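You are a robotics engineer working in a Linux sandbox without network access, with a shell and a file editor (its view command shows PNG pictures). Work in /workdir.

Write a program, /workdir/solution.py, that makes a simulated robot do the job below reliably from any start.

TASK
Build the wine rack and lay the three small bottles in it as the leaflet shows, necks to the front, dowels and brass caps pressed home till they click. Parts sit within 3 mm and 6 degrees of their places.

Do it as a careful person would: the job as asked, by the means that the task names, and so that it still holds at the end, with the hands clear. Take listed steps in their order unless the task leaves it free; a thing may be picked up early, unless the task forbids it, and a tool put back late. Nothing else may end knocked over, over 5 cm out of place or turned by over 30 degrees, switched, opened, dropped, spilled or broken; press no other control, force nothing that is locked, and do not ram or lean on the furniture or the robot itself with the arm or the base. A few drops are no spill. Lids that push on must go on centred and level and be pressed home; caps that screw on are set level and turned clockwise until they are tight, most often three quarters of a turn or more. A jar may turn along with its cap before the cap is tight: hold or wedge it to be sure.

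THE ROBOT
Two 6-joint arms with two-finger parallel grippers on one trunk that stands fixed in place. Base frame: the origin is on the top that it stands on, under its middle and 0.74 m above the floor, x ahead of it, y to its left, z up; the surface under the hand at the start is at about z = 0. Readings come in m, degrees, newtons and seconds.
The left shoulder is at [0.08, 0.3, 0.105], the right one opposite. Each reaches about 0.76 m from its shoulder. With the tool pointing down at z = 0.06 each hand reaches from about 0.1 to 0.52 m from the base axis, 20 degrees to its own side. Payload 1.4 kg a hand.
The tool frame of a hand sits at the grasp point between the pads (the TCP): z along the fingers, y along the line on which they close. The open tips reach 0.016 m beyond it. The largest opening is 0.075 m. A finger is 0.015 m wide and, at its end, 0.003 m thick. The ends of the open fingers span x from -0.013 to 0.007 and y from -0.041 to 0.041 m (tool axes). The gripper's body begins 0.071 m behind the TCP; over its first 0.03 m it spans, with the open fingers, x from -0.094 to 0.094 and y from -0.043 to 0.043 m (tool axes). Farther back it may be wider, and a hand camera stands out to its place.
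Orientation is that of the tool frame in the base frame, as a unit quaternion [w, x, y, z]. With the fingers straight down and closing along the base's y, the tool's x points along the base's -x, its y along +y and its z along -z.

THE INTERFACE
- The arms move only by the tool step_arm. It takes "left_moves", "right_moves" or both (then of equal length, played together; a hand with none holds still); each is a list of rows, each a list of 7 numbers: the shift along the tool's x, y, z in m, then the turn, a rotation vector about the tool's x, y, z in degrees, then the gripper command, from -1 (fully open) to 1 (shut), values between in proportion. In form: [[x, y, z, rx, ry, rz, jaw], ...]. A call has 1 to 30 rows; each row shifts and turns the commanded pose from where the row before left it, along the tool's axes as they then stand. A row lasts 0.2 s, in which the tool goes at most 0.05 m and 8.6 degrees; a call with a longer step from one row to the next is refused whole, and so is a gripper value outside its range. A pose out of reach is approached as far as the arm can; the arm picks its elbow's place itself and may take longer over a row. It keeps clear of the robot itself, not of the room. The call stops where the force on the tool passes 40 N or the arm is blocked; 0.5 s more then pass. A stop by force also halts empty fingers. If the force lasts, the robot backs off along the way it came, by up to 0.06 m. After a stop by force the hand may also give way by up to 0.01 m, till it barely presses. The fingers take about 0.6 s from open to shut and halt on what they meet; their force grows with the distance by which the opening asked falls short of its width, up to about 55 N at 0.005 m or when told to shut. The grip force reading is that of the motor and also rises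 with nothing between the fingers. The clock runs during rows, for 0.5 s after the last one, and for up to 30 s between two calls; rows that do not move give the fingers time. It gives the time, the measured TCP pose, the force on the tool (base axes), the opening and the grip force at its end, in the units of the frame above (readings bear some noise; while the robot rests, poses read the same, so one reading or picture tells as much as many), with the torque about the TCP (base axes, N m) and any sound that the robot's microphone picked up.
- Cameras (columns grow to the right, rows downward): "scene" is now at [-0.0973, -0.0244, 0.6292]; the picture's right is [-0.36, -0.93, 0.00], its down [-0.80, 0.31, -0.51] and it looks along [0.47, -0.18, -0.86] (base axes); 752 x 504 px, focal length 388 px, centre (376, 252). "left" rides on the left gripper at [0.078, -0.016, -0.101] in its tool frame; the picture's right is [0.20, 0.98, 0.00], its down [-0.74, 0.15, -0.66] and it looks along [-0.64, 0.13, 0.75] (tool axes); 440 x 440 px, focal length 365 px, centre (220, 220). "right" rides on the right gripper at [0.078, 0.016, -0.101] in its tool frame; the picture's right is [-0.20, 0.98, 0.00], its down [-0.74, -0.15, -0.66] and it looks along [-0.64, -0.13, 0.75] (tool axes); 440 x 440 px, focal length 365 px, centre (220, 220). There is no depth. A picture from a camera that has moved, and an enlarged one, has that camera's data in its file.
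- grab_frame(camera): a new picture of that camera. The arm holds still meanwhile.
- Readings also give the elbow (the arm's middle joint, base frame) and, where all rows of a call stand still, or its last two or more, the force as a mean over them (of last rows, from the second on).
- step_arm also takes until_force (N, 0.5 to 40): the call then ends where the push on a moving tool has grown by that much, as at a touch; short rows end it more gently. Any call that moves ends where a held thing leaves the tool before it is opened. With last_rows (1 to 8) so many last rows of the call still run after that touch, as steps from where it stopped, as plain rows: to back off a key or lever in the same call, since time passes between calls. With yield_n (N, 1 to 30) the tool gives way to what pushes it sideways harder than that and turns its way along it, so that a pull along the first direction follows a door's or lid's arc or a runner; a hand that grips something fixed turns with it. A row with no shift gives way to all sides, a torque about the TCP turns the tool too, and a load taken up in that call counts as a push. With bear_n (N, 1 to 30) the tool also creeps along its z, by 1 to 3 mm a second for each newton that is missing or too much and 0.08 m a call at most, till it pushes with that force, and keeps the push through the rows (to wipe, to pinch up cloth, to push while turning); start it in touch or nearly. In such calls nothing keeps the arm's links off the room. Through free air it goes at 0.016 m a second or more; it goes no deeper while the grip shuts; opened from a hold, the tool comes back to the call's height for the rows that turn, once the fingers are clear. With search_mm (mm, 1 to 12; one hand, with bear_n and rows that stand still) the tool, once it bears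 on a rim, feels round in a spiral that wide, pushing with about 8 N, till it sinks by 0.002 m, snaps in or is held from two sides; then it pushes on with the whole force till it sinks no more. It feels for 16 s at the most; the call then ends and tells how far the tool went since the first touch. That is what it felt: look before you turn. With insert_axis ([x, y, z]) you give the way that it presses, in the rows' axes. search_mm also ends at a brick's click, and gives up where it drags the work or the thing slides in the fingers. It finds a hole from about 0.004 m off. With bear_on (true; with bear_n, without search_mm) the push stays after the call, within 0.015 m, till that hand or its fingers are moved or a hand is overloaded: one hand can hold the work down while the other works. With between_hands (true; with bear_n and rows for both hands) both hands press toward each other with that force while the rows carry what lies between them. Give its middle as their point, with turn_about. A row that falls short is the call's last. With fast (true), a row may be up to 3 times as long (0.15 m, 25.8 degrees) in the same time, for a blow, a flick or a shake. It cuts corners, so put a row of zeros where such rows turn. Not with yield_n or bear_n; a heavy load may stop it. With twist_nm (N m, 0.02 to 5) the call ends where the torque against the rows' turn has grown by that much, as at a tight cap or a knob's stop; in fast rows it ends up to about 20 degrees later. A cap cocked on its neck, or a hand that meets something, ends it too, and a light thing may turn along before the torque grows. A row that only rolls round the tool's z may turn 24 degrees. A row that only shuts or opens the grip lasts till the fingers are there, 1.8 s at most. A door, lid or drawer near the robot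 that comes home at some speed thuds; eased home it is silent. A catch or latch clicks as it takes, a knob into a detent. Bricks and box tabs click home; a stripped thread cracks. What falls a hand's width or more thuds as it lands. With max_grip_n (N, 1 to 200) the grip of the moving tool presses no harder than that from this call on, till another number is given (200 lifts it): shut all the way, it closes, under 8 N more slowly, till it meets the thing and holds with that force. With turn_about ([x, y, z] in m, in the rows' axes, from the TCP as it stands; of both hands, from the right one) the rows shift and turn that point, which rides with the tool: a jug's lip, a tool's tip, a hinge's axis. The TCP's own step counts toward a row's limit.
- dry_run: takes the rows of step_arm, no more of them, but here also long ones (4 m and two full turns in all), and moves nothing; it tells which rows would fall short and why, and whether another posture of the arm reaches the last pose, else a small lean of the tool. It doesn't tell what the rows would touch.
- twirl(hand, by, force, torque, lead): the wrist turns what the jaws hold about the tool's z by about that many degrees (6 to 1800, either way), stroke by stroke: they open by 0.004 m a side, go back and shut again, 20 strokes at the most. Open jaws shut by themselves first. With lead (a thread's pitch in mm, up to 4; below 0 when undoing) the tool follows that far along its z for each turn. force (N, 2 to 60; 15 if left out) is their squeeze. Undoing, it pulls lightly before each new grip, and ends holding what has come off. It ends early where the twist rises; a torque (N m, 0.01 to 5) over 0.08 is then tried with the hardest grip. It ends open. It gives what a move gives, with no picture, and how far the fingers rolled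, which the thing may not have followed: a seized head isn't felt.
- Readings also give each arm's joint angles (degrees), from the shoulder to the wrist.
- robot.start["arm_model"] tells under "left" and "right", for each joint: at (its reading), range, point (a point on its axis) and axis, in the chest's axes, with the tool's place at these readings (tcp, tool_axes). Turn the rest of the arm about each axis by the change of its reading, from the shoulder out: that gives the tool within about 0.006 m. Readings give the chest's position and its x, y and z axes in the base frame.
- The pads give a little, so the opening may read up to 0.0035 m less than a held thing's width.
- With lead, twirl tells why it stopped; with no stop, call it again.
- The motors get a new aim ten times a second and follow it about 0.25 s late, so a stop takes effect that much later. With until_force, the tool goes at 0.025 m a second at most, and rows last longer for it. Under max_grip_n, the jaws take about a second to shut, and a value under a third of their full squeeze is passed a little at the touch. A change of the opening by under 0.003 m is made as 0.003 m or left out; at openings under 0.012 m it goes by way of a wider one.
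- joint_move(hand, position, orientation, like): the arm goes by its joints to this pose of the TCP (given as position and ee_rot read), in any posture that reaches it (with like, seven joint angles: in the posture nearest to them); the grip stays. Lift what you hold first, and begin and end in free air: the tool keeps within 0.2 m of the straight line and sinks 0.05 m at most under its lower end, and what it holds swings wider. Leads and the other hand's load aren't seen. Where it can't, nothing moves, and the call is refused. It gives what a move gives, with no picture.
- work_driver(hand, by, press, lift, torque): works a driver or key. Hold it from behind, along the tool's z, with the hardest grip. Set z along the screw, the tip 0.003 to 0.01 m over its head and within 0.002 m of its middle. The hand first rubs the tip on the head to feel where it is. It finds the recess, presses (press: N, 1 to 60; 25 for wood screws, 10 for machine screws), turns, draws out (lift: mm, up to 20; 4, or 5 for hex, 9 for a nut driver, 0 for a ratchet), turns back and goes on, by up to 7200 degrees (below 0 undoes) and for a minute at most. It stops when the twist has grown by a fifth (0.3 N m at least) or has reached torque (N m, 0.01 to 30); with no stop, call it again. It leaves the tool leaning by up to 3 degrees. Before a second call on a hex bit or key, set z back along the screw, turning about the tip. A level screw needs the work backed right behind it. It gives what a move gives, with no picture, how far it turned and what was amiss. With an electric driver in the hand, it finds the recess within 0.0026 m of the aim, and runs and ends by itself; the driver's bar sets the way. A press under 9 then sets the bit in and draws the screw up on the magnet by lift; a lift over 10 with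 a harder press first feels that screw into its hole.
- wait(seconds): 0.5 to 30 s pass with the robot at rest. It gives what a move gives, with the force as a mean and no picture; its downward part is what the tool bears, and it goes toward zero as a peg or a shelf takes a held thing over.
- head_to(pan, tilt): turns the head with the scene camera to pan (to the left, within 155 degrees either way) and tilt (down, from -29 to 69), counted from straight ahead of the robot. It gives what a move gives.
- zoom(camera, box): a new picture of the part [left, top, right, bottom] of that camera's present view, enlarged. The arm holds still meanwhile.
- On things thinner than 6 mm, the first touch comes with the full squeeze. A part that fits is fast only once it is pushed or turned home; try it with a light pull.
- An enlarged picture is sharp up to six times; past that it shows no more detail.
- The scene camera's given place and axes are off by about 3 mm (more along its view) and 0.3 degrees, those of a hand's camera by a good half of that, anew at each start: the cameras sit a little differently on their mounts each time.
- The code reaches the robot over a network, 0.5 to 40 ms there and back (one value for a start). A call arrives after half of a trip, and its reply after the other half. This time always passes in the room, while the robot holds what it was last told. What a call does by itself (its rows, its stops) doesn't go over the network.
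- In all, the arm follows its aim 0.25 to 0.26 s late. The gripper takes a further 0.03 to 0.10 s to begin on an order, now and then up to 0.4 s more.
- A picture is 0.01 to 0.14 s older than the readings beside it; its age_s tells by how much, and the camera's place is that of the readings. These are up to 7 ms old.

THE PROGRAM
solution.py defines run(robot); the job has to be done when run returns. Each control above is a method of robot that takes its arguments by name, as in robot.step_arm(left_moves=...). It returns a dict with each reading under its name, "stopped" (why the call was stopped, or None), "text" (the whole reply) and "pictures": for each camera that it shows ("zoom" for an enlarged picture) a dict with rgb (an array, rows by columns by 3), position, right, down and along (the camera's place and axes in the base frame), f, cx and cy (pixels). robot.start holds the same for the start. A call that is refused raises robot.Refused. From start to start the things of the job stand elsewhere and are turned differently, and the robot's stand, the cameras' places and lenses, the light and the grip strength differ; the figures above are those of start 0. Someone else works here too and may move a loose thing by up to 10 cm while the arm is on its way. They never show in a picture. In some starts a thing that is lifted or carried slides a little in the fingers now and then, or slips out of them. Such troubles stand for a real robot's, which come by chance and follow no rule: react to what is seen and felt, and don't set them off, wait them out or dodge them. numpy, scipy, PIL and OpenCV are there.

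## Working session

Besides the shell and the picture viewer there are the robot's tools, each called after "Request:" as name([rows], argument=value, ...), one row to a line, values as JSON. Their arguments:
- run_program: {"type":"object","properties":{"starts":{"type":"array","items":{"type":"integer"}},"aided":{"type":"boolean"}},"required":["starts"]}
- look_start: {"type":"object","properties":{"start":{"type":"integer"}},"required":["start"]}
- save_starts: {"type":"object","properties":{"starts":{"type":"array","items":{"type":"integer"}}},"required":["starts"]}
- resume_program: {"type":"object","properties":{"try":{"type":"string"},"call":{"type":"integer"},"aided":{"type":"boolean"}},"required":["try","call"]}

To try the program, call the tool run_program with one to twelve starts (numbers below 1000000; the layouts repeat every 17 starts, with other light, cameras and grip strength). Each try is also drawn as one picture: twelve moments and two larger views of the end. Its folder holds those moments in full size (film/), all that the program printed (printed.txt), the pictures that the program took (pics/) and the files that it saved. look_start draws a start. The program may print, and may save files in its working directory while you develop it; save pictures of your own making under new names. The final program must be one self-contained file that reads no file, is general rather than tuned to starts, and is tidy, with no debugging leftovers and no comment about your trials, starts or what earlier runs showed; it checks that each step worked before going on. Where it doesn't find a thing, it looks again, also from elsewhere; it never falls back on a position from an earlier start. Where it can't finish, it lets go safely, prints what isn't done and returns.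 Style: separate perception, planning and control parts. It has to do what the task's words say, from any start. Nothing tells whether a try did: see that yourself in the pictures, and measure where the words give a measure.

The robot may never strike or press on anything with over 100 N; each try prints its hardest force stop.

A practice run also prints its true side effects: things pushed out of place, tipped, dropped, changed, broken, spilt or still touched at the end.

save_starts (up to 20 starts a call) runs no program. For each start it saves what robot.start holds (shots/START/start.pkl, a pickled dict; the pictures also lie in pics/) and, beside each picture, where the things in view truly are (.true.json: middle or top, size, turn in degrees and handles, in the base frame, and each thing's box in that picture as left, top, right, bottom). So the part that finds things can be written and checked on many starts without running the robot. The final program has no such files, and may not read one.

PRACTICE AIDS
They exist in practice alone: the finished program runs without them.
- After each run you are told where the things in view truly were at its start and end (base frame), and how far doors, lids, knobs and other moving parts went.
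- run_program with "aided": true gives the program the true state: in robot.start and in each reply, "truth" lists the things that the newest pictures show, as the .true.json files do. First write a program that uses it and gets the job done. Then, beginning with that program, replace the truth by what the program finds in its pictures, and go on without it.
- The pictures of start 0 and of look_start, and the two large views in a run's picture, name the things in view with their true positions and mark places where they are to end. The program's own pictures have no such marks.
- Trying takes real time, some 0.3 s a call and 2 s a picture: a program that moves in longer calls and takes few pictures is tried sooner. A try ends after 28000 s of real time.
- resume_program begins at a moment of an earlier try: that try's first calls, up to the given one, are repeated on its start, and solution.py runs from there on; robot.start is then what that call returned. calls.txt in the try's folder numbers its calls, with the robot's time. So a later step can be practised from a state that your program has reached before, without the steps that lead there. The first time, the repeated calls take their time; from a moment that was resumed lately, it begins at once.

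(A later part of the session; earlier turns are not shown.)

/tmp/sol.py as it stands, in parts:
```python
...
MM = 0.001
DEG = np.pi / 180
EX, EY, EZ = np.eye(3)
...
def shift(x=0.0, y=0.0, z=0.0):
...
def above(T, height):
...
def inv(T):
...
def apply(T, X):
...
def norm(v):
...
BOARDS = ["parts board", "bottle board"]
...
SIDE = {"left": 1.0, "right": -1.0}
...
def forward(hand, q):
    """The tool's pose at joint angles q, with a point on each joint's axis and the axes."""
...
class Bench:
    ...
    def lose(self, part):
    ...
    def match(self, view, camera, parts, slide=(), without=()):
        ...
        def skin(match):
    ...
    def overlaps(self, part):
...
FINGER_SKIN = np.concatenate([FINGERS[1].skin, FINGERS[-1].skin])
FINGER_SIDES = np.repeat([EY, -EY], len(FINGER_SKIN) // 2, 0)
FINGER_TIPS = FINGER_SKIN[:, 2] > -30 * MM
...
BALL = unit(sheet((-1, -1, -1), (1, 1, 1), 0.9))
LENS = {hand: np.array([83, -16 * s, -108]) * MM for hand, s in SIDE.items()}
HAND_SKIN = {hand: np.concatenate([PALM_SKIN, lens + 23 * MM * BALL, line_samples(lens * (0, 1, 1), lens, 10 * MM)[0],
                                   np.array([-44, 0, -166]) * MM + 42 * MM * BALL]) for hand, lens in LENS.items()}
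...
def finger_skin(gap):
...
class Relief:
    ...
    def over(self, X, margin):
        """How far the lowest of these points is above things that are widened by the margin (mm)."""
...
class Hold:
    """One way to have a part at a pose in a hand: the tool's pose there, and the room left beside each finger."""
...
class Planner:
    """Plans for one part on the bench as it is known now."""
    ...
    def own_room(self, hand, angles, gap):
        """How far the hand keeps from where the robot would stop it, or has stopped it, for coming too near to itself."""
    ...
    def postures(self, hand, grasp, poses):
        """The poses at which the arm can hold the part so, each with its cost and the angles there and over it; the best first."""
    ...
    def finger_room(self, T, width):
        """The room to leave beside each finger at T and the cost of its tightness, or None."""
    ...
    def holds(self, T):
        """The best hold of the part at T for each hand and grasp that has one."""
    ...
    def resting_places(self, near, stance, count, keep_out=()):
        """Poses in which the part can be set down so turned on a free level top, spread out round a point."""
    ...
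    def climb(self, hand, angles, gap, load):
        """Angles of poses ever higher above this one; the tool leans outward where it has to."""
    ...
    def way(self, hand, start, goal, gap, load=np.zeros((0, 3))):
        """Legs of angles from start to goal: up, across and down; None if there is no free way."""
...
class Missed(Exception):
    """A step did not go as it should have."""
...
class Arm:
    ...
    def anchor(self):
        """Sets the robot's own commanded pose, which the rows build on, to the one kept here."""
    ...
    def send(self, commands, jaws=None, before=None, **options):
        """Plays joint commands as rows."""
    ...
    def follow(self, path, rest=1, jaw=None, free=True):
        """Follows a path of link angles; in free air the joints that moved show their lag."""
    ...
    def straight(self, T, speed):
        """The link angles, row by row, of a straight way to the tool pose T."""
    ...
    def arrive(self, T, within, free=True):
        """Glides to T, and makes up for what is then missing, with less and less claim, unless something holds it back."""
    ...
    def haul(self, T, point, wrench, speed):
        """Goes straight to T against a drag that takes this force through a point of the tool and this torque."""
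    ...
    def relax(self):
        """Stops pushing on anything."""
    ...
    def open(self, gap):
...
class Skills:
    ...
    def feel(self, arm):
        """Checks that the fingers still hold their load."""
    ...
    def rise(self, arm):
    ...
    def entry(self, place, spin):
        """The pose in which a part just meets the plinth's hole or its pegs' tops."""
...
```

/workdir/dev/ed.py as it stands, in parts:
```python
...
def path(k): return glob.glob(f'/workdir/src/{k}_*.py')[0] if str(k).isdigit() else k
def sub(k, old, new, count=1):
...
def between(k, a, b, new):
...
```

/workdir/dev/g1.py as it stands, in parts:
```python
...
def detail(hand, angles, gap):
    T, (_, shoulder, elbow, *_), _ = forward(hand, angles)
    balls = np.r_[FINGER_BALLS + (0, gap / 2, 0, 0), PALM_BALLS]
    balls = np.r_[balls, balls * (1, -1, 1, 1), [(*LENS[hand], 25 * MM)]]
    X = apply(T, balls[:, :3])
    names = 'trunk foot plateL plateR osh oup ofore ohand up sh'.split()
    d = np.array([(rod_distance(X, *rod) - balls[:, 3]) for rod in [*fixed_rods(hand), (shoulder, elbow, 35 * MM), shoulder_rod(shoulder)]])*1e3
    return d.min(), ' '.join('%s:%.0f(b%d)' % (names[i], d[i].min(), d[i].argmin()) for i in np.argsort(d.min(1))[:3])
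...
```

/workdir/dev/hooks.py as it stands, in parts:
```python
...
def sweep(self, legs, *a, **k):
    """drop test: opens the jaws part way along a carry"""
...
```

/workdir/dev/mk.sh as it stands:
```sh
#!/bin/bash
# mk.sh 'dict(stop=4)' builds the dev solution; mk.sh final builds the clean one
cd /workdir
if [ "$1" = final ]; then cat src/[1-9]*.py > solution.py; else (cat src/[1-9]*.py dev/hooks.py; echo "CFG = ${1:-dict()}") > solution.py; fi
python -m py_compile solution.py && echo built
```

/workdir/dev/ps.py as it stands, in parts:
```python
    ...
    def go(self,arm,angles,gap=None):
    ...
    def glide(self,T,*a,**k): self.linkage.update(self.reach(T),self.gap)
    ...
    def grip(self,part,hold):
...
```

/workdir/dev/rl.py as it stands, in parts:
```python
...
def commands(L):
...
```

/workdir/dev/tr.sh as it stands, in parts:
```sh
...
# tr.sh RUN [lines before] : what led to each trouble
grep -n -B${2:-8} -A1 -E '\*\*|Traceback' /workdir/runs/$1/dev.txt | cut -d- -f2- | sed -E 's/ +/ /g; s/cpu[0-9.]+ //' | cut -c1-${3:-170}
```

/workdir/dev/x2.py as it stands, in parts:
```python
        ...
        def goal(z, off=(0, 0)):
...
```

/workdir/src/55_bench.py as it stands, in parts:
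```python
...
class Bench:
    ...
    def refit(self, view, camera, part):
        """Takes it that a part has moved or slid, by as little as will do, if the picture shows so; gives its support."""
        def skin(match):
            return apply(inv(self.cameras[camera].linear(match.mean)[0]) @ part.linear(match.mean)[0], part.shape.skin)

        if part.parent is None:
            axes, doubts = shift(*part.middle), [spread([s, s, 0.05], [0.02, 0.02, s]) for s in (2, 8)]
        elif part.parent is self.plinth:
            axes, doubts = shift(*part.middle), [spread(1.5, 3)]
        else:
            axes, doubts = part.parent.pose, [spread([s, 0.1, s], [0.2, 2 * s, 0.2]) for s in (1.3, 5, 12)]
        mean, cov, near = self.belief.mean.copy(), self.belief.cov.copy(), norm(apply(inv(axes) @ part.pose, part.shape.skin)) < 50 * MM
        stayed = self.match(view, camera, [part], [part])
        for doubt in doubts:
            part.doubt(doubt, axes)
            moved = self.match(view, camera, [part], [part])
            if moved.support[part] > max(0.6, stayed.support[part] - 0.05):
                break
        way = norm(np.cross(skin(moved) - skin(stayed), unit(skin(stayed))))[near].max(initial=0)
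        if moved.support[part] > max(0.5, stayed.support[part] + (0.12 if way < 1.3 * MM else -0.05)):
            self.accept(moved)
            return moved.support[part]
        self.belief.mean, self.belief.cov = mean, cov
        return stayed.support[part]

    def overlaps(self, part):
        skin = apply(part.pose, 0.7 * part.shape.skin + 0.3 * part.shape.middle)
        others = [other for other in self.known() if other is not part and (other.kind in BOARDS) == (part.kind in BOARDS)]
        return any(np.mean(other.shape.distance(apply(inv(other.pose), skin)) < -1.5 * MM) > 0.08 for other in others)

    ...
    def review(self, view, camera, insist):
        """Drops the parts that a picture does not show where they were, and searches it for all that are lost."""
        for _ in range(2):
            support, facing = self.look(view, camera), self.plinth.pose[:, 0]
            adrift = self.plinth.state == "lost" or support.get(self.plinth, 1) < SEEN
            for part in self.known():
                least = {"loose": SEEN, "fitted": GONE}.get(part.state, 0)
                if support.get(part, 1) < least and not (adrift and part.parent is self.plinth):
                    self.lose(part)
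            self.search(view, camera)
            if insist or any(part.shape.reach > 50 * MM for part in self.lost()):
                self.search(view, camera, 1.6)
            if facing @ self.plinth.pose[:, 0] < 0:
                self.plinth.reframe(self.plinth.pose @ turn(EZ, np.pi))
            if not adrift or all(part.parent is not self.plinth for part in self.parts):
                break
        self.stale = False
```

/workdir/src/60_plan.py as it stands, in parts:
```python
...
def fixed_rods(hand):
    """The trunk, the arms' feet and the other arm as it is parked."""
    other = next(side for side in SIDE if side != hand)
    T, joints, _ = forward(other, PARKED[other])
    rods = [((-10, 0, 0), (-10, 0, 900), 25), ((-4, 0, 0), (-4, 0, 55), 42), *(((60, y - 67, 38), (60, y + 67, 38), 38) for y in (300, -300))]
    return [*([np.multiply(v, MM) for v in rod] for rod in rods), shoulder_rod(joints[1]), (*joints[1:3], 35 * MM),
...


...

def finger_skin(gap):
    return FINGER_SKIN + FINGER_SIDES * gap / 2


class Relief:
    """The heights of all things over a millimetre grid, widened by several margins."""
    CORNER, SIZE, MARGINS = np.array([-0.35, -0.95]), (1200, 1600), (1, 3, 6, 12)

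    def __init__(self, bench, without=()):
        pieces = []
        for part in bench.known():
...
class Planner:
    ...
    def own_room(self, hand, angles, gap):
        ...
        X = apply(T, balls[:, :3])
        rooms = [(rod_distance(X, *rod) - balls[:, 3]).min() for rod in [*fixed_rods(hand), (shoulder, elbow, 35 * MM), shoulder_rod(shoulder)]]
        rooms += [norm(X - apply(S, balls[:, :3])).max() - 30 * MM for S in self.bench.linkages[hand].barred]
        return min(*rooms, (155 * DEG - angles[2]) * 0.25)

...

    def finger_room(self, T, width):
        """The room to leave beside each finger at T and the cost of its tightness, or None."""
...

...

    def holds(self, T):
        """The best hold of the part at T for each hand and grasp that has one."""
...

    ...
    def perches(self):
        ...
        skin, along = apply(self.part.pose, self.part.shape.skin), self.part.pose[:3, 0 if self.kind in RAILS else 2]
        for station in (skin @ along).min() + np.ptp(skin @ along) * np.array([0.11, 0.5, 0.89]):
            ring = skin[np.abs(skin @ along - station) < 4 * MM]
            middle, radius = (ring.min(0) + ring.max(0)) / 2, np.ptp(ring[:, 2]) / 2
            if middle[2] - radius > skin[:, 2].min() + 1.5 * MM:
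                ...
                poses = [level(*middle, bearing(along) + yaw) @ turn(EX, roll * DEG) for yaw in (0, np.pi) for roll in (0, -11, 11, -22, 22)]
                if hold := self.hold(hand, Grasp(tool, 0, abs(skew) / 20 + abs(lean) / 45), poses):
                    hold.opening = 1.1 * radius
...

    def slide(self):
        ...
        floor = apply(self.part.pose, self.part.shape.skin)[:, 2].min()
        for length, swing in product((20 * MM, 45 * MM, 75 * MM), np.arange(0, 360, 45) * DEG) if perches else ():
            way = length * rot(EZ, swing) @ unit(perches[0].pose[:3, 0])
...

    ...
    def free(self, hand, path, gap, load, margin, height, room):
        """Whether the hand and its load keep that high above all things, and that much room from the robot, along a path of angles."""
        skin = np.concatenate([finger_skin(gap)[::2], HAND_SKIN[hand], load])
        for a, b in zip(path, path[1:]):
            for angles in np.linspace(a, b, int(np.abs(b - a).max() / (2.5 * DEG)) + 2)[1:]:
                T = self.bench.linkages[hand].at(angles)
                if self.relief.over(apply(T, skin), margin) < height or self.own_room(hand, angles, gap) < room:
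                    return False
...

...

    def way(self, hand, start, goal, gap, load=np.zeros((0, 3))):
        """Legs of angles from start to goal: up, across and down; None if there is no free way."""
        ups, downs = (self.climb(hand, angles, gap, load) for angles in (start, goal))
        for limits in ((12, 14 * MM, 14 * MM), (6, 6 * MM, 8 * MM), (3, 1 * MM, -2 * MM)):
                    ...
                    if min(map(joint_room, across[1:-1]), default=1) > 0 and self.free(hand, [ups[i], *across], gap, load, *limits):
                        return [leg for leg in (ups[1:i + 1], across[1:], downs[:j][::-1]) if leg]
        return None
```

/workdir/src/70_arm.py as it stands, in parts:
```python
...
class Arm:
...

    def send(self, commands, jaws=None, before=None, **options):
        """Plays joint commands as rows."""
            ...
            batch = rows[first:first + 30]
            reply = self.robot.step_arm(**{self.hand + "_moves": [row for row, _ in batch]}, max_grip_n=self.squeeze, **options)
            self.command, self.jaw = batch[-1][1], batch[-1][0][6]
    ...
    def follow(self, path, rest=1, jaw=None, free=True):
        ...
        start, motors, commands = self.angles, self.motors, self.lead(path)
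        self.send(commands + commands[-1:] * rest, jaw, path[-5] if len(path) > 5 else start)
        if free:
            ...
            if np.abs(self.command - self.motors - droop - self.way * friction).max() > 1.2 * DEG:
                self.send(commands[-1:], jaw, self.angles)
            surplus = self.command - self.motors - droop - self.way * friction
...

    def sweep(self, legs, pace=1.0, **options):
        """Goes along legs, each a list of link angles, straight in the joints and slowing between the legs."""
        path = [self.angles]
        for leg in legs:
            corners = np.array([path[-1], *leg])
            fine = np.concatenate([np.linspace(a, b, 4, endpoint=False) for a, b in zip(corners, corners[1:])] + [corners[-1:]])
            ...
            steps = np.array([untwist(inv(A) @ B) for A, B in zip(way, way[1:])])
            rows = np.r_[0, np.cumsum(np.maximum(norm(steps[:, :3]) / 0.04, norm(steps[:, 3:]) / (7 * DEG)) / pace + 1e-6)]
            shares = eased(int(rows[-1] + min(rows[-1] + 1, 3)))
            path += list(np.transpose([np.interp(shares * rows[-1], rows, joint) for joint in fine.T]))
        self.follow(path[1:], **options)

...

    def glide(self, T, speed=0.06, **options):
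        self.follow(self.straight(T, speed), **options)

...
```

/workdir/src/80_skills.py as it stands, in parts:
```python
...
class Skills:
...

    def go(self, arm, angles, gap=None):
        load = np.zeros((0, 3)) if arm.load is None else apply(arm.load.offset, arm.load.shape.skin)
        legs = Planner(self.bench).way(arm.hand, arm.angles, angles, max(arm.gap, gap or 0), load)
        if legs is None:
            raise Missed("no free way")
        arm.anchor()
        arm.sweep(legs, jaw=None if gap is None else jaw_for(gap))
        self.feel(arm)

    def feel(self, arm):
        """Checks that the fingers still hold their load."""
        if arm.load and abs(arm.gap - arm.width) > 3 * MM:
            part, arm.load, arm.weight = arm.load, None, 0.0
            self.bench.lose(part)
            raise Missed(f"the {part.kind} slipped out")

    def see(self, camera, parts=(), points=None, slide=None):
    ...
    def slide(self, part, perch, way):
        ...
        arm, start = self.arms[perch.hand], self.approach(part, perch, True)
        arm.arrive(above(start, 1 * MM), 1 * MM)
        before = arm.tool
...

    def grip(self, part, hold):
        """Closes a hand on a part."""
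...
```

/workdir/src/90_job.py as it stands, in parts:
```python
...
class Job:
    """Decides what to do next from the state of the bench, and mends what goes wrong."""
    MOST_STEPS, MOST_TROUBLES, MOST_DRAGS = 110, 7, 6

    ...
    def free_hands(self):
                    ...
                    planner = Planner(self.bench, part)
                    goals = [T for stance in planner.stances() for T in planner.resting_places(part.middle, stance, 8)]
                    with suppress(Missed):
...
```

View /workdir/runs/025_start182/film.png

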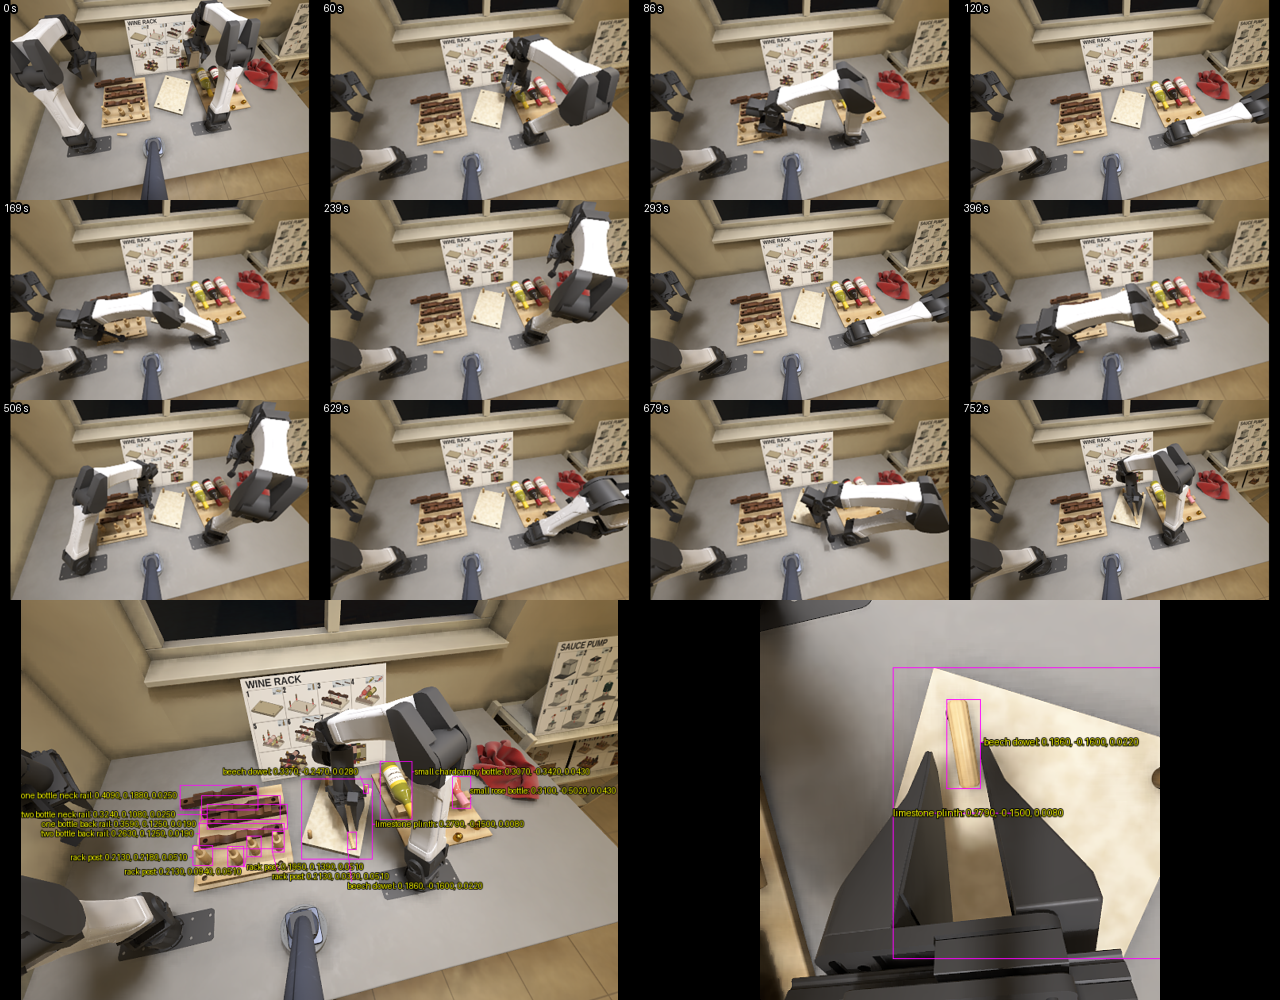

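```bash
cd /workdir/dev; cat ed.py; cat > e1.py <<'E'
from ed import *
sub(60, """rods = [((-10, 0, 0), (-10, 0, 900), 25), ((-4, 0, 0), (-4, 0, 55), 42), *(((60, y - 67, 38), (60, y + 67, 38), 38) for y in (300, -300))]""",
"""rods = [((-10, 0, 0), (-10, 0, 900), 25), ((-4, 0, 0), (-4, 0, 55), 42), *(((60, y - 67, 38), (60, y + 67, 38), 41) for y in (300, -300))]""")
sub(60, "[(*LENS[hand], 25 * MM)]]", "[(*LENS[hand], 22 * MM)]]")
sub(60, "rooms += [norm(X - apply(S, balls[:, :3])).max() - 30 * MM for S in self.bench.linkages[hand].barred]",
        "rooms += [max(norm(X - apply(S, balls[:, :3])).max() - 25 * MM, 0) for S in self.bench.linkages[hand].barred]")
sub(60, '''def finger_skin(gap):
    return FINGER_SKIN + FINGER_SIDES * gap / 2
''', '''def finger_skin(gap):
    return FINGER_SKIN + FINGER_SIDES * gap / 2


def hand_skin(hand, angles):
    """Points round the gripper's body, its camera and the wrist's motors, in the tool's frame."""
    T, joints, axes = forward(hand, angles)
    motors = apply(inv(T), [joints[3], joints[4], joints[4] + 50 * MM * SIDE[hand] * axes[4]])
    return np.concatenate([HAND_SKIN[hand], *(motors[:, None] + 46 * MM * BALL)])
''')
between(60, "    def finger_room(self, T, width):", "    def holds(self, T):", '''    def slacks(self, T, width):
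        """The rooms that can be left beside each finger at T, the widest first, each with the cost of its tightness."""
        for slack, margin, cost in ((9, 6, 0), (7, 3, 0.4), (4.5, 3, 1), (4, 1, 2.5), (2.5, 1, 5)):
            fingers = apply(T, finger_skin(width + 2 * slack * MM))
            dip = 4 * MM if slack < 3 and self.part.state == "held" else 1.5 * MM
            if self.relief.over(fingers[FINGER_TIPS], margin) > -dip and self.relief.over(fingers[~FINGER_TIPS], 3) > 2 * MM:
                yield slack * MM, cost

    def hold(self, hand, grasp, poses):
        """The best hold with this grasp among the poses, or None."""
        best, least = None, np.inf
        for cost, P, low, high in self.postures(hand, grasp, poses):
            if cost >= least:
                break
            body = apply(P @ grasp.tool, hand_skin(hand, low))
            if self.relief.over(body, 6) < 3 * MM:
                continue
            cost += float(self.relief.over(body, 12) < 8 * MM)
            for slack, tightness in takewhile(lambda entry: cost + entry[1] < least, self.slacks(P @ grasp.tool, grasp.width)):
                room = min(self.own_room(hand, low + k * (high - low), grasp.width + 2 * slack) for k in (-0.2, 0.4, 1))
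                total = cost + tightness + (max(16 * MM - room, 0) / (7 * MM)) ** 2
                if room > 2 * MM and total < least:
                    best, least = Hold(hand, grasp, P, slack, total), total
                if room > 16 * MM:
                    break
        return best

''')
sub(60, "for station in (skin @ along).min() + np.ptp(skin @ along) * np.array([0.11, 0.5, 0.89]):\n            ring = skin[np.abs(skin @ along - station) < 4 * MM]\n            middle, radius = (ring.min(0) + ring.max(0)) / 2, np.ptp(ring[:, 2]) / 2",
 "for share in (-0.33, 0, 0.33):\n            station = self.part.middle @ along + share * np.ptp(skin @ along)\n            ring = skin[np.abs(skin @ along - station) < 4 * MM]\n            middle, radius = (ring.min(0) + ring.max(0)) / 2, np.ptp(ring[:, 2]) / 2\n            middle += (station - middle @ along) * along")
sub(60, "abs(skew) / 20 + abs(lean) / 45), poses):", "abs(skew) / 20 + abs(lean) / 45 + 3 * abs(share)), poses):")
sub(60, "product((20 * MM, 45 * MM, 75 * MM), np", "product((20 * MM, 45 * MM, 75 * MM, 105 * MM), np")
sub(60, """        skin = np.concatenate([finger_skin(gap)[::2], HAND_SKIN[hand], load])
""", """        skin = np.concatenate([finger_skin(gap)[::2], load])
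""")
sub(60, "if self.relief.over(apply(T, skin), margin) < height or self.own_room(hand, angles, gap) < room:",
        "if self.relief.over(apply(T, np.r_[skin, hand_skin(hand, angles)]), margin) < height or self.own_room(hand, angles, gap) < room:")
sub(60, "return [leg for leg in (ups[1:i + 1], across[1:], downs[:j][::-1]) if leg]", "return ups[1:i + 1], across[1:], downs[:j][::-1]")
sub(60, '''    def way(self, hand, start, goal, gap, load=np.zeros((0, 3))):
        """Legs of angles from start to goal: up, across and down; None if there is no free way."""
        ups, downs = (self.climb(hand, angles, gap, load) for angles in (start, goal))''',
'''    def way(self, hand, start, goal, gap, last_gap, load):
        """Legs of angles from start to goal: up, across, and down with the fingers' last gap; None if there is no free way."""
        ups, downs = self.climb(hand, start, gap, load), self.climb(hand, goal, last_gap, load)''')
between(80, "    def go(self, arm, angles, gap=None):", "    def feel(self, arm):", '''    def go(self, arm, angles, gap=None):
        """Takes an arm to these angles; its fingers change their gap on the way, but only above the goal."""
        load = np.zeros((0, 3)) if arm.load is None else apply(arm.load.offset, arm.load.shape.skin)
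        legs = Planner(self.bench).way(arm.hand, arm.angles, angles, arm.gap, gap or arm.gap, load)
        if legs is None:
            raise Missed("no free way")
        arm.anchor()
        if gap and abs(gap - arm.gap) > 2 * MM:
            arm.sweep(legs[:2])
            arm.open(gap)
            legs = legs[2:]
        if any(legs):
            arm.sweep(legs)
        self.feel(arm)

''')
sub(70, "        for leg in legs:\n            corners", "        for leg in filter(None, legs):\n            corners")
between(80, "        arm.arrive(above(start, 1 * MM), 1 * MM)", "    def grip(self, part, hold):", '''        arm.arrive(above(start, 2 * MM), 1 * MM)
        arm.glide(above(start, -2 * MM), 0.02, free=False)
        arm.haul(shift(*way) @ start, 15 * MM * EZ, np.r_[-5 * EZ, 0, 0, 0], 0.03)
        arm.relax()
        self.rise(arm)
        self.bench.lose(part)
        self.bench.stale = True

''')
sub(55, """        for doubt in doubts:
            part.doubt(doubt, axes)
            moved = self.match(view, camera, [part], [part])
            if moved.support[part] > max(0.6, stayed.support[part] - 0.05):
                break
""", """        moved = None
        for doubt in doubts:
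            part.doubt(doubt, axes)
            trial = self.match(view, camera, [part], [part])
            moved = trial if not moved or trial.support[part] > moved.support[part] + 0.04 else moved
            if moved.support[part] > max(0.6, stayed.support[part] - 0.05):
                break
""")
sub(55, "(0.12 if way < 1.3 * MM else -0.05)", "(-0.05 if way > 1.3 * MM and moved.support[part] > 0.65 else 0.12)")
sub(55, "if other is not part and (other.kind in BOARDS) == (part.kind in BOARDS)]", "if other is not part and (part.toppled or (other.kind in BOARDS) == (part.kind in BOARDS))]")
sub(90, "110, 7, 6", "120, 10, 6")
sub(90, "planner.resting_places(part.middle, stance, 8)]", "planner.resting_places(part.middle, stance, 16)]")
E
python e1.py; grep -n "jaw=\|finger_room\|\.way(" ../src/*.py hooks.py ps.py; cat ps.py
```

```text
import glob
def path(k): return glob.glob(f'/workdir/src/{k}_*.py')[0] if str(k).isdigit() else k
def sub(k, old, new, count=1):
    p=path(k);s=open(p).read(); assert s.count(old)==count,(p,old[:80],s.count(old)); open(p,'w').write(s.replace(old,new))
def between(k, a, b, new):
    p=path(k);s=open(p).read();i=s.index(a);j=s.index(b,i+1) if b else len(s);open(p,'w').write(s[:i]+new+s[j:])
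../src/70_arm.py:122:    def follow(self, path, rest=1, jaw=None, free=True):
../src/80_skills.py:23:        legs = Planner(self.bench).way(arm.hand, arm.angles, angles, arm.gap, gap or arm.gap, load)
ps.py:11:        legs=m.Planner(b).way(arm.hand,arm.angles,angles,max(arm.gap,gap or 0),load)
"""ps.py RUN [N] [steps]: plays the job on from a saved state with the skills replaced by their planned outcomes (checks ways too)"""
import sys,time,numpy as np,st
def play(m,job,steps=12,verbose=True):
    b=job.bench;S=m.Skills;log=[]
    def say(*a):
        log.append(' '.join(map(str,a)))
        if verbose: print('  ',*a,flush=True)
    for a in job.arms.values(): a.linkage.update(m.PARKED[a.hand],.075);a.load=None
    def go(self,arm,angles,gap=None):
        load=np.zeros((0,3)) if arm.load is None else m.apply(arm.load.offset,arm.load.shape.skin)
        legs=m.Planner(b).way(arm.hand,arm.angles,angles,max(arm.gap,gap or 0),load)
        if legs is None: raise m.Missed('no free way')
        arm.gap=arm.gap if gap is None else gap;arm.linkage.update(angles,arm.gap)
    def glide(self,T,*a,**k): self.linkage.update(self.reach(T),self.gap)
    def close(self,f): self.gap=self.want
    def open_(self,g): self.gap=g
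    _grip=S.grip
    def grip(self,part,hold):
        say('grip',m.short(part),m.short(hold),'room %.0f'%(1e3*m.Planner(b).own_room(hold.hand,self.arms[hold.hand].reach(hold.tool),hold.opening)));self.arms[hold.hand].want=hold.grasp.width-.0012;return _grip(self,part,hold)
    def thread(self,arm,place,spin): glide(arm,b.plinth.pose@place.local@spin@m.inv(arm.load.offset));say('fit',m.short(place))
    def seat(self,arm,place,spin): arm.load.clicked=True
    def drag(self,place,hold,target):
        say('drag',m.short(place),m.short(hold));b.plinth.attach(None,target if not place.clicks else m.shift(*(target-b.plinth.pose)[:3,3])@b.plinth.pose,m.spread(1,1))
    _put=S.put_down
    def put(self,arm,goals):
        p=arm.load;_put(self,arm,goals);say('put',m.short(p),'up %.2f roll %.0f'%(p.pose[2,2],np.degrees(m.roll_of(p.pose))))
    def slide(self,part,perch,way):
        arm=self.arms[perch.hand];self.approach(part,perch,False);say('slide',m.short(part),m.short(perch),way*1e3,'room %.0f'%(1e3*m.Planner(b).own_room(perch.hand,arm.reach(perch.tool),perch.grasp.width)))
        glide(arm,m.shift(*way)@m.above(perch.tool,.045));b.set_down(part,m.shift(*way)@part.pose)
    nothing=lambda *a,**k:None
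    S.go,S.grip,S.thread,S.lay,S.seat,S.drag,S.put_down,S.slide=go,grip,thread,thread,seat,drag,put,slide
    S.see=lambda *a,**k:{};S.inspect=nothing;m.Arm.glide=m.Arm.arrive=glide;m.Arm.aim=lambda *a,**k:(0,0);m.Arm.close=close;m.Arm.open=open_;m.Arm.relax=nothing
    m.say=nothing;m.Job.survey=m.Job.tour=nothing;job.calibrated=True
    for k in range(steps):
        b.stale=False;t=time.process_time()
        try:
            if not m._advance(job): say('DONE');break
        except m.Missed as e:
            say('**',e)
            job.troubles+=1
            if job.troubles>3: break
            job.free_hands()
        if time.process_time()-t>6: say('cpu %.0f'%(time.process_time()-t))
    return log
def from_bench(s):
    m,job=st.load('022_start119',1);b=m.Unp(open(f'/workdir/dev/bench{s}.pkl','rb')).load()
    job.bench=job.skills.bench=job.eyes.bench=b;job.tried={p:[] for p in b.parts}
    for p in b.parts:p.shape=m.SHAPES[p.kind]
    for h,a in job.arms.items(): a.linkage=b.linkages[h];a.linkage.barred=[]
    if b.plinth.pose[:,0]@m.turn(m.EZ,-135*m.DEG)[:,0]<0: b.plinth.reframe(b.plinth.pose@m.turn(m.EZ,np.pi))
    return m,job
if __name__=='__main__':
    m,job=from_bench(sys.argv[1]) if sys.argv[1].isdigit() else st.load(sys.argv[1],int(sys.argv[2]) if len(sys.argv)>2 else None)
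    play(m,job,int(sys.argv[3]) if len(sys.argv)>3 else 8)
```

```bash
cd /workdir/dev; cat > e1.py <<'E'
from ed import *
sub(55, "(part.toppled or (other.kind in BOARDS) == (part.kind in BOARDS))]", "((other.kind in BOARDS) == (part.kind in BOARDS) or not part.upright)]")
sub(55, """                if support.get(part, 1) < least and not (adrift and part.parent is self.plinth):
""", """                absurd = part.state == "loose" and not part.upright and self.overlaps(part)
                if (absurd or support.get(part, 1) < least) and not (adrift and part.parent is self.plinth):
""")
sub(70, "def follow(self, path, rest=1, jaw=None, free=True):", "def follow(self, path, free=True):")
sub(70, "self.send(commands + commands[-1:] * rest, jaw, path[-5] if len(path) > 5 else start)", "self.send(commands + commands[-1:], before=path[-5] if len(path) > 5 else start)")
sub(70, "self.send(commands[-1:], jaw, self.angles)", "self.send(commands[-1:], before=self.angles)")
sub(70, "def sweep(self, legs, pace=1.0, **options):", "def sweep(self, legs):")
sub(70, " / (7 * DEG)) / pace + 1e-6)]", " / (7 * DEG)) + 1e-6)]")
sub(70, "self.follow(path[1:], **options)", "self.follow(path[1:])")
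sub(70, "def glide(self, T, speed=0.06, **options):\n        self.follow(self.straight(T, speed), **options)", "def glide(self, T, speed=0.06, free=True):\n        self.follow(self.straight(T, speed), free)")
sub(70, "def send(self, commands, jaws=None, before=None, **options):", "def send(self, commands, jaws=None, before=None):")
sub(70, "max_grip_n=self.squeeze, **options)", "max_grip_n=self.squeeze)")
sub('ps.py', "max(arm.gap,gap or 0),load)", "arm.gap,gap or arm.gap,load)")
E
python e1.py; cd ..; dev/mk.sh 'dict(troubles=9,stop=5)'; cd dev; ls ../runs/025_start175/state* ../runs/025_start199/state* | xargs -n1 basename | tr '\n' ' '; (python ps.py 025_start175 $(ls ../runs/025_start175/state* | sed -n 5p | grep -o '[0-9]*.pkl' | tr -d .pkl | sed 's/^0*//') 8 > /tmp/a.txt 2>&1 &  python ps.py 025_start199 $(ls ../runs/025_start199/state* | sed -n 5p | grep -o '[0-9]*.pkl' | tr -d .pkl| sed 's/^0*//') 6 > /tmp/b.txt 2>&1; wait); cat /tmp/a.txt; echo; cat /tmp/b.txt
```

```text
built
state001.pkl state038.pkl state063.pkl state089.pkl state120.pkl state137.pkl state157.pkl state162.pkl state163.pkl state164.pkl state165.pkl state166.pkl state167.pkl state001.pkl state035.pkl state058.pkl state083.pkl state114.pkl state136.pkl state163.pkl state198.pkl state225.pkl state260.pkl state293.pkl    grip dowel2[ 307 -196   32] hold(right lean 14 x 0 z 37 slack 9 cost 0.0 head 14 roll 0) room 90
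Traceback (most recent call last):
  File "/workdir/dev/ps.py", line 54, in <module>
    play(m,job,int(sys.argv[3]) if len(sys.argv)>3 else 8)
    ~~~~^^^^^^^^^^^^^^^^^^^^^^^^^^^^^^^^^^^^^^^^^^^^^^^^^^
  File "/workdir/dev/ps.py", line 37, in play
    if not m._advance(job): say('DONE');break
           ~~~~~~~~~~^^^^^
  File "/tmp/sol.py", line 2506, in advance
    if self.adopt() or self.mend() or bench.free_places() and (self.make_room() or self.build()):
                       ~~~~~~~~~^^
  File "/tmp/sol.py", line 2439, in mend
    self.skills.mend(place, hold)
    ~~~~~~~~~~~~~~~~^^^^^^^^^^^^^
  File "/tmp/sol.py", line 2600, in g
    try: r = f(self, *a, **k)
             ~^^^^^^^^^^^^^^^
  File "/tmp/sol.py", line 2209, in mend
    self.true_up(arm, place)
    ~~~~~~~~~~~~^^^^^^^^^^^^
  File "/tmp/sol.py", line 2605, in g
    if after: say(' ' + name + ':', after(self, r, *a, **k))
                                    ~~~~~^^^^^^^^^^^^^^^^^^
  File "/tmp/sol.py", line 2650, in <lambda>
    trace(Skills, 'true_up', lambda s, r, arm, *a: state(arm), True)
                                                   ~~~~~^^^^^
  File "/tmp/sol.py", line 2615, in state
    return 'F %s gap %.1f ' % (np.array(Dev.last[arm.hand + '_force']), arm.gap * 1e3) + (rel(arm.load) + ' ' + terr(arm.load) if arm.load else 'tool %s' % (arm.tool[:3, 3] * 1e3))
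                                        ^^^^^^^^
AttributeError: type object 'Dev' has no attribute 'last'

   grip dowel2[ 90 147   6] hold(left lean -90 x 10 z 24 slack 5 cost 2.6 head -101 roll -11) room 18
   put dowel2[ 210 -100   22] up 0.00 roll 63
   cpu 7
   grip dowel2[ 210 -100   22] hold(right lean -46 x 10 z 38 slack 9 cost 0.7 head 90 roll 0) room 21
   put dowel2[ 255 -130   40] up 1.00 roll 0
   grip dowel2[ 255 -130   40] hold(right lean 14 x 0 z 37 slack 9 cost 0.8 head 45 roll 0) room 73
   fit place(dowel 95 60)
   grip low_back[264 125  19] hold(right lean 10 x 0 z 19 slack 9 cost 2.1 head 90 roll 0) room 74
   fit place(low back rail 0 60)
   drag place(low back rail 0 60) hold(right lean 0 x 0 z 18 slack 9 cost 0.2 head -26 roll 0)
   grip low_neck[312 125  25] hold(right lean 20 x 0 z 19 slack 9 cost 0.9 head 90 roll 0) room 93
   fit place(low neck rail 0 -60)
```

```bash
cd /workdir/dev; awk '$1>=100 && $1<=137' ../runs/025_start175/dev.txt | sed -E 's/ +/ /g; s/cpu[0-9.]+ //' | cut -c1-170 | grep -v look | tail -22; python ps.py 025_start175 137 8
```

```text
113 168s push: 11 F [-2.9 -4.7 14. ] gap 10.5 dowel2 at [93.7 60.3 6.8] ax [0.8 0.1] err [-3.3 -3.7 -2.1]
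114 170s push: 17 F [-0.3 -1.6 17.9] gap 10.5 dowel2 at [93.8 58.3 5.1] ax [0.7 0.8] err [-5. -3.8 -3.8]
115 171s push: 24 F [-1.2 -1.1 23.1] gap 10.5 dowel2 at [94.5 54.9 1.5] ax [0.5 1.6] err [-8.2 -4.5 -6.5]
116 173s push: 31 F [ 0.1 0.4 27.6] gap 10.5 dowel2 at [94.3 53.7 0.6] ax [0.5 1.9] err [-9.2 -4.2 -7.3]
116 173s seat: F [ 0.1 0.4 27.6] gap 10.5 dowel2 at [94.3 53.7 0.6] ax [0.5 1.9] err [-9.2 -4.2 -7.3]
120 177s fit: dowel2 at [94.5 61.1 7.9] ax [-0.1 2. ] err [-1.8 -4.1 0. ] plinth err [-1.8 -3.4 -0. ]
120 177s == advance 3 cpu 40 post0 [-0.9 -4.4 -0.8] top_neck [ 0.6 -4.6 0.4] merlot [-4.4 -4.2 0.1] rose [-5. -4.6 -0. ] chardonnay [-3.8 -4.2 0.5] dowel2 [-1.8 -4.1 0. ]
120 177s ?? flaw did not click dowel2 at [94.5 61.1 7.9] ax [-0.1 2. ] err [-1.8 -4.1 0. ]
120 177s mend place(dowel 95 60) hold(right lean 14 x 0 z 37 slack 9 cost 0.0 head 14 roll 0)
120 177s grip dowel2[ 307 -196 32] hold(right lean 14 x 0 z 37 slack 9 cost 0.0 head 14 roll 0)
125 183s close: F [-2. -2.2 3.7] gap 10.5 tool [ 308.4 -195.6 46.3]
126 183s ~~ refit dowel2 fitted 0.85 [0. 0. 0.] [0. 0. 0.]
126 183s inhand [ 0.5 0.1 37.9] lean 15.9 roll -0.1 err [-1.8 -4.3 0.3]
130 187s ~~ refit dowel2 fitted 0.84 [0. 0. 0.] [0. 0. 0.]
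130 187s inhand [ 0.4 0.1 37.9] lean 16.4 roll -0.2 err [-1.1 -3.5 0.7]
131 188s true_up: F [6.2 1.5 2.8] gap 10.5 dowel2 at [95.3 60.3 9.1] ax [-0. -0.2] err [-1.4 -4. 0.2]
132 190s push: 5 F [-1. 0.3 10.4] gap 10.5 dowel2 at [95.2 59.6 7.7] ax [ 0.1 -0.2] err [-2.1 -3.9 -0.1]
133 191s !! heard: snap
133 191s push: 11 F [ 0.6 -1. 11.9] gap 10.5 dowel2 at [94.6 58.7 3.4] ax [-0.1 0.7] err [-2.7 -3.3 -0.5]
133 191s seat: F [ 0.6 -1. 11.9] gap 10.5 dowel2 at [94.6 58.7 3.4] ax [-0.1 0.7] err [-2.7 -3.3 -0.5]
137 195s == advance 3 cpu 41 post0 [-0.9 -4.4 -0.8] top_neck [ 0.6 -4.7 0.4] merlot [-4.3 -4.2 0.1] rose [-5. -4.6 -0.1] chardonnay [-3.9 -4. 0.5] cap1 [-2.2 -3.4 -1. ]
137 195s inspect dowel0[131 232 5]
   grip post3[125 196  41] hold(left lean 0 x 0 z 45 slack 9 cost 0.9 head -30 roll 0) room 21
   put post3[345 335  41] up 1.00 roll 0
   slide dowel0[131 232   5] hold(left lean -14 x -1 z 21 slack 5 cost 5.8 head -94 roll -10) [  -3.4 -104.9    0. ] room 8
   grip dowel0[128 127   6] hold(left lean -90 x 10 z 24 slack 7 cost 1.7 head 178 roll 0) room 19
   put dowel0[240 -40  22] up 0.00 roll 90
   grip dowel0[240 -40  22] hold(right lean -46 x 10 z 38 slack 9 cost 0.0 head 44 roll 0) room 34
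   put dowel0[210 -55  40] up 1.00 roll 0
   grip dowel0[210 -55  40] hold(right lean 14 x 0 z 37 slack 9 cost 0.8 head 59 roll 0) room 102
   fit place(dowel 95 -60)
   grip low_back[263 172  19] hold(left lean 29 x 0 z 19 slack 9 cost 0.7 head -90 roll 0) room 72
   fit place(low back rail 0 60)
   grip low_neck[312 171  25] hold(left lean 10 x 0 z 19 slack 9 cost 0.5 head -90 roll 0) room 147
   fit place(low neck rail 0 -60)
   grip rose[ 314 -460   43] hold(right lean -78 x 7 z 72 slack 9 cost 0.1 head -1 roll 0) room 142
   fit place(rose -37 95)
```

```bash
cd /workdir; dev/mk.sh 'dict(troubles=7,stop=4)'
```

```text
built
```

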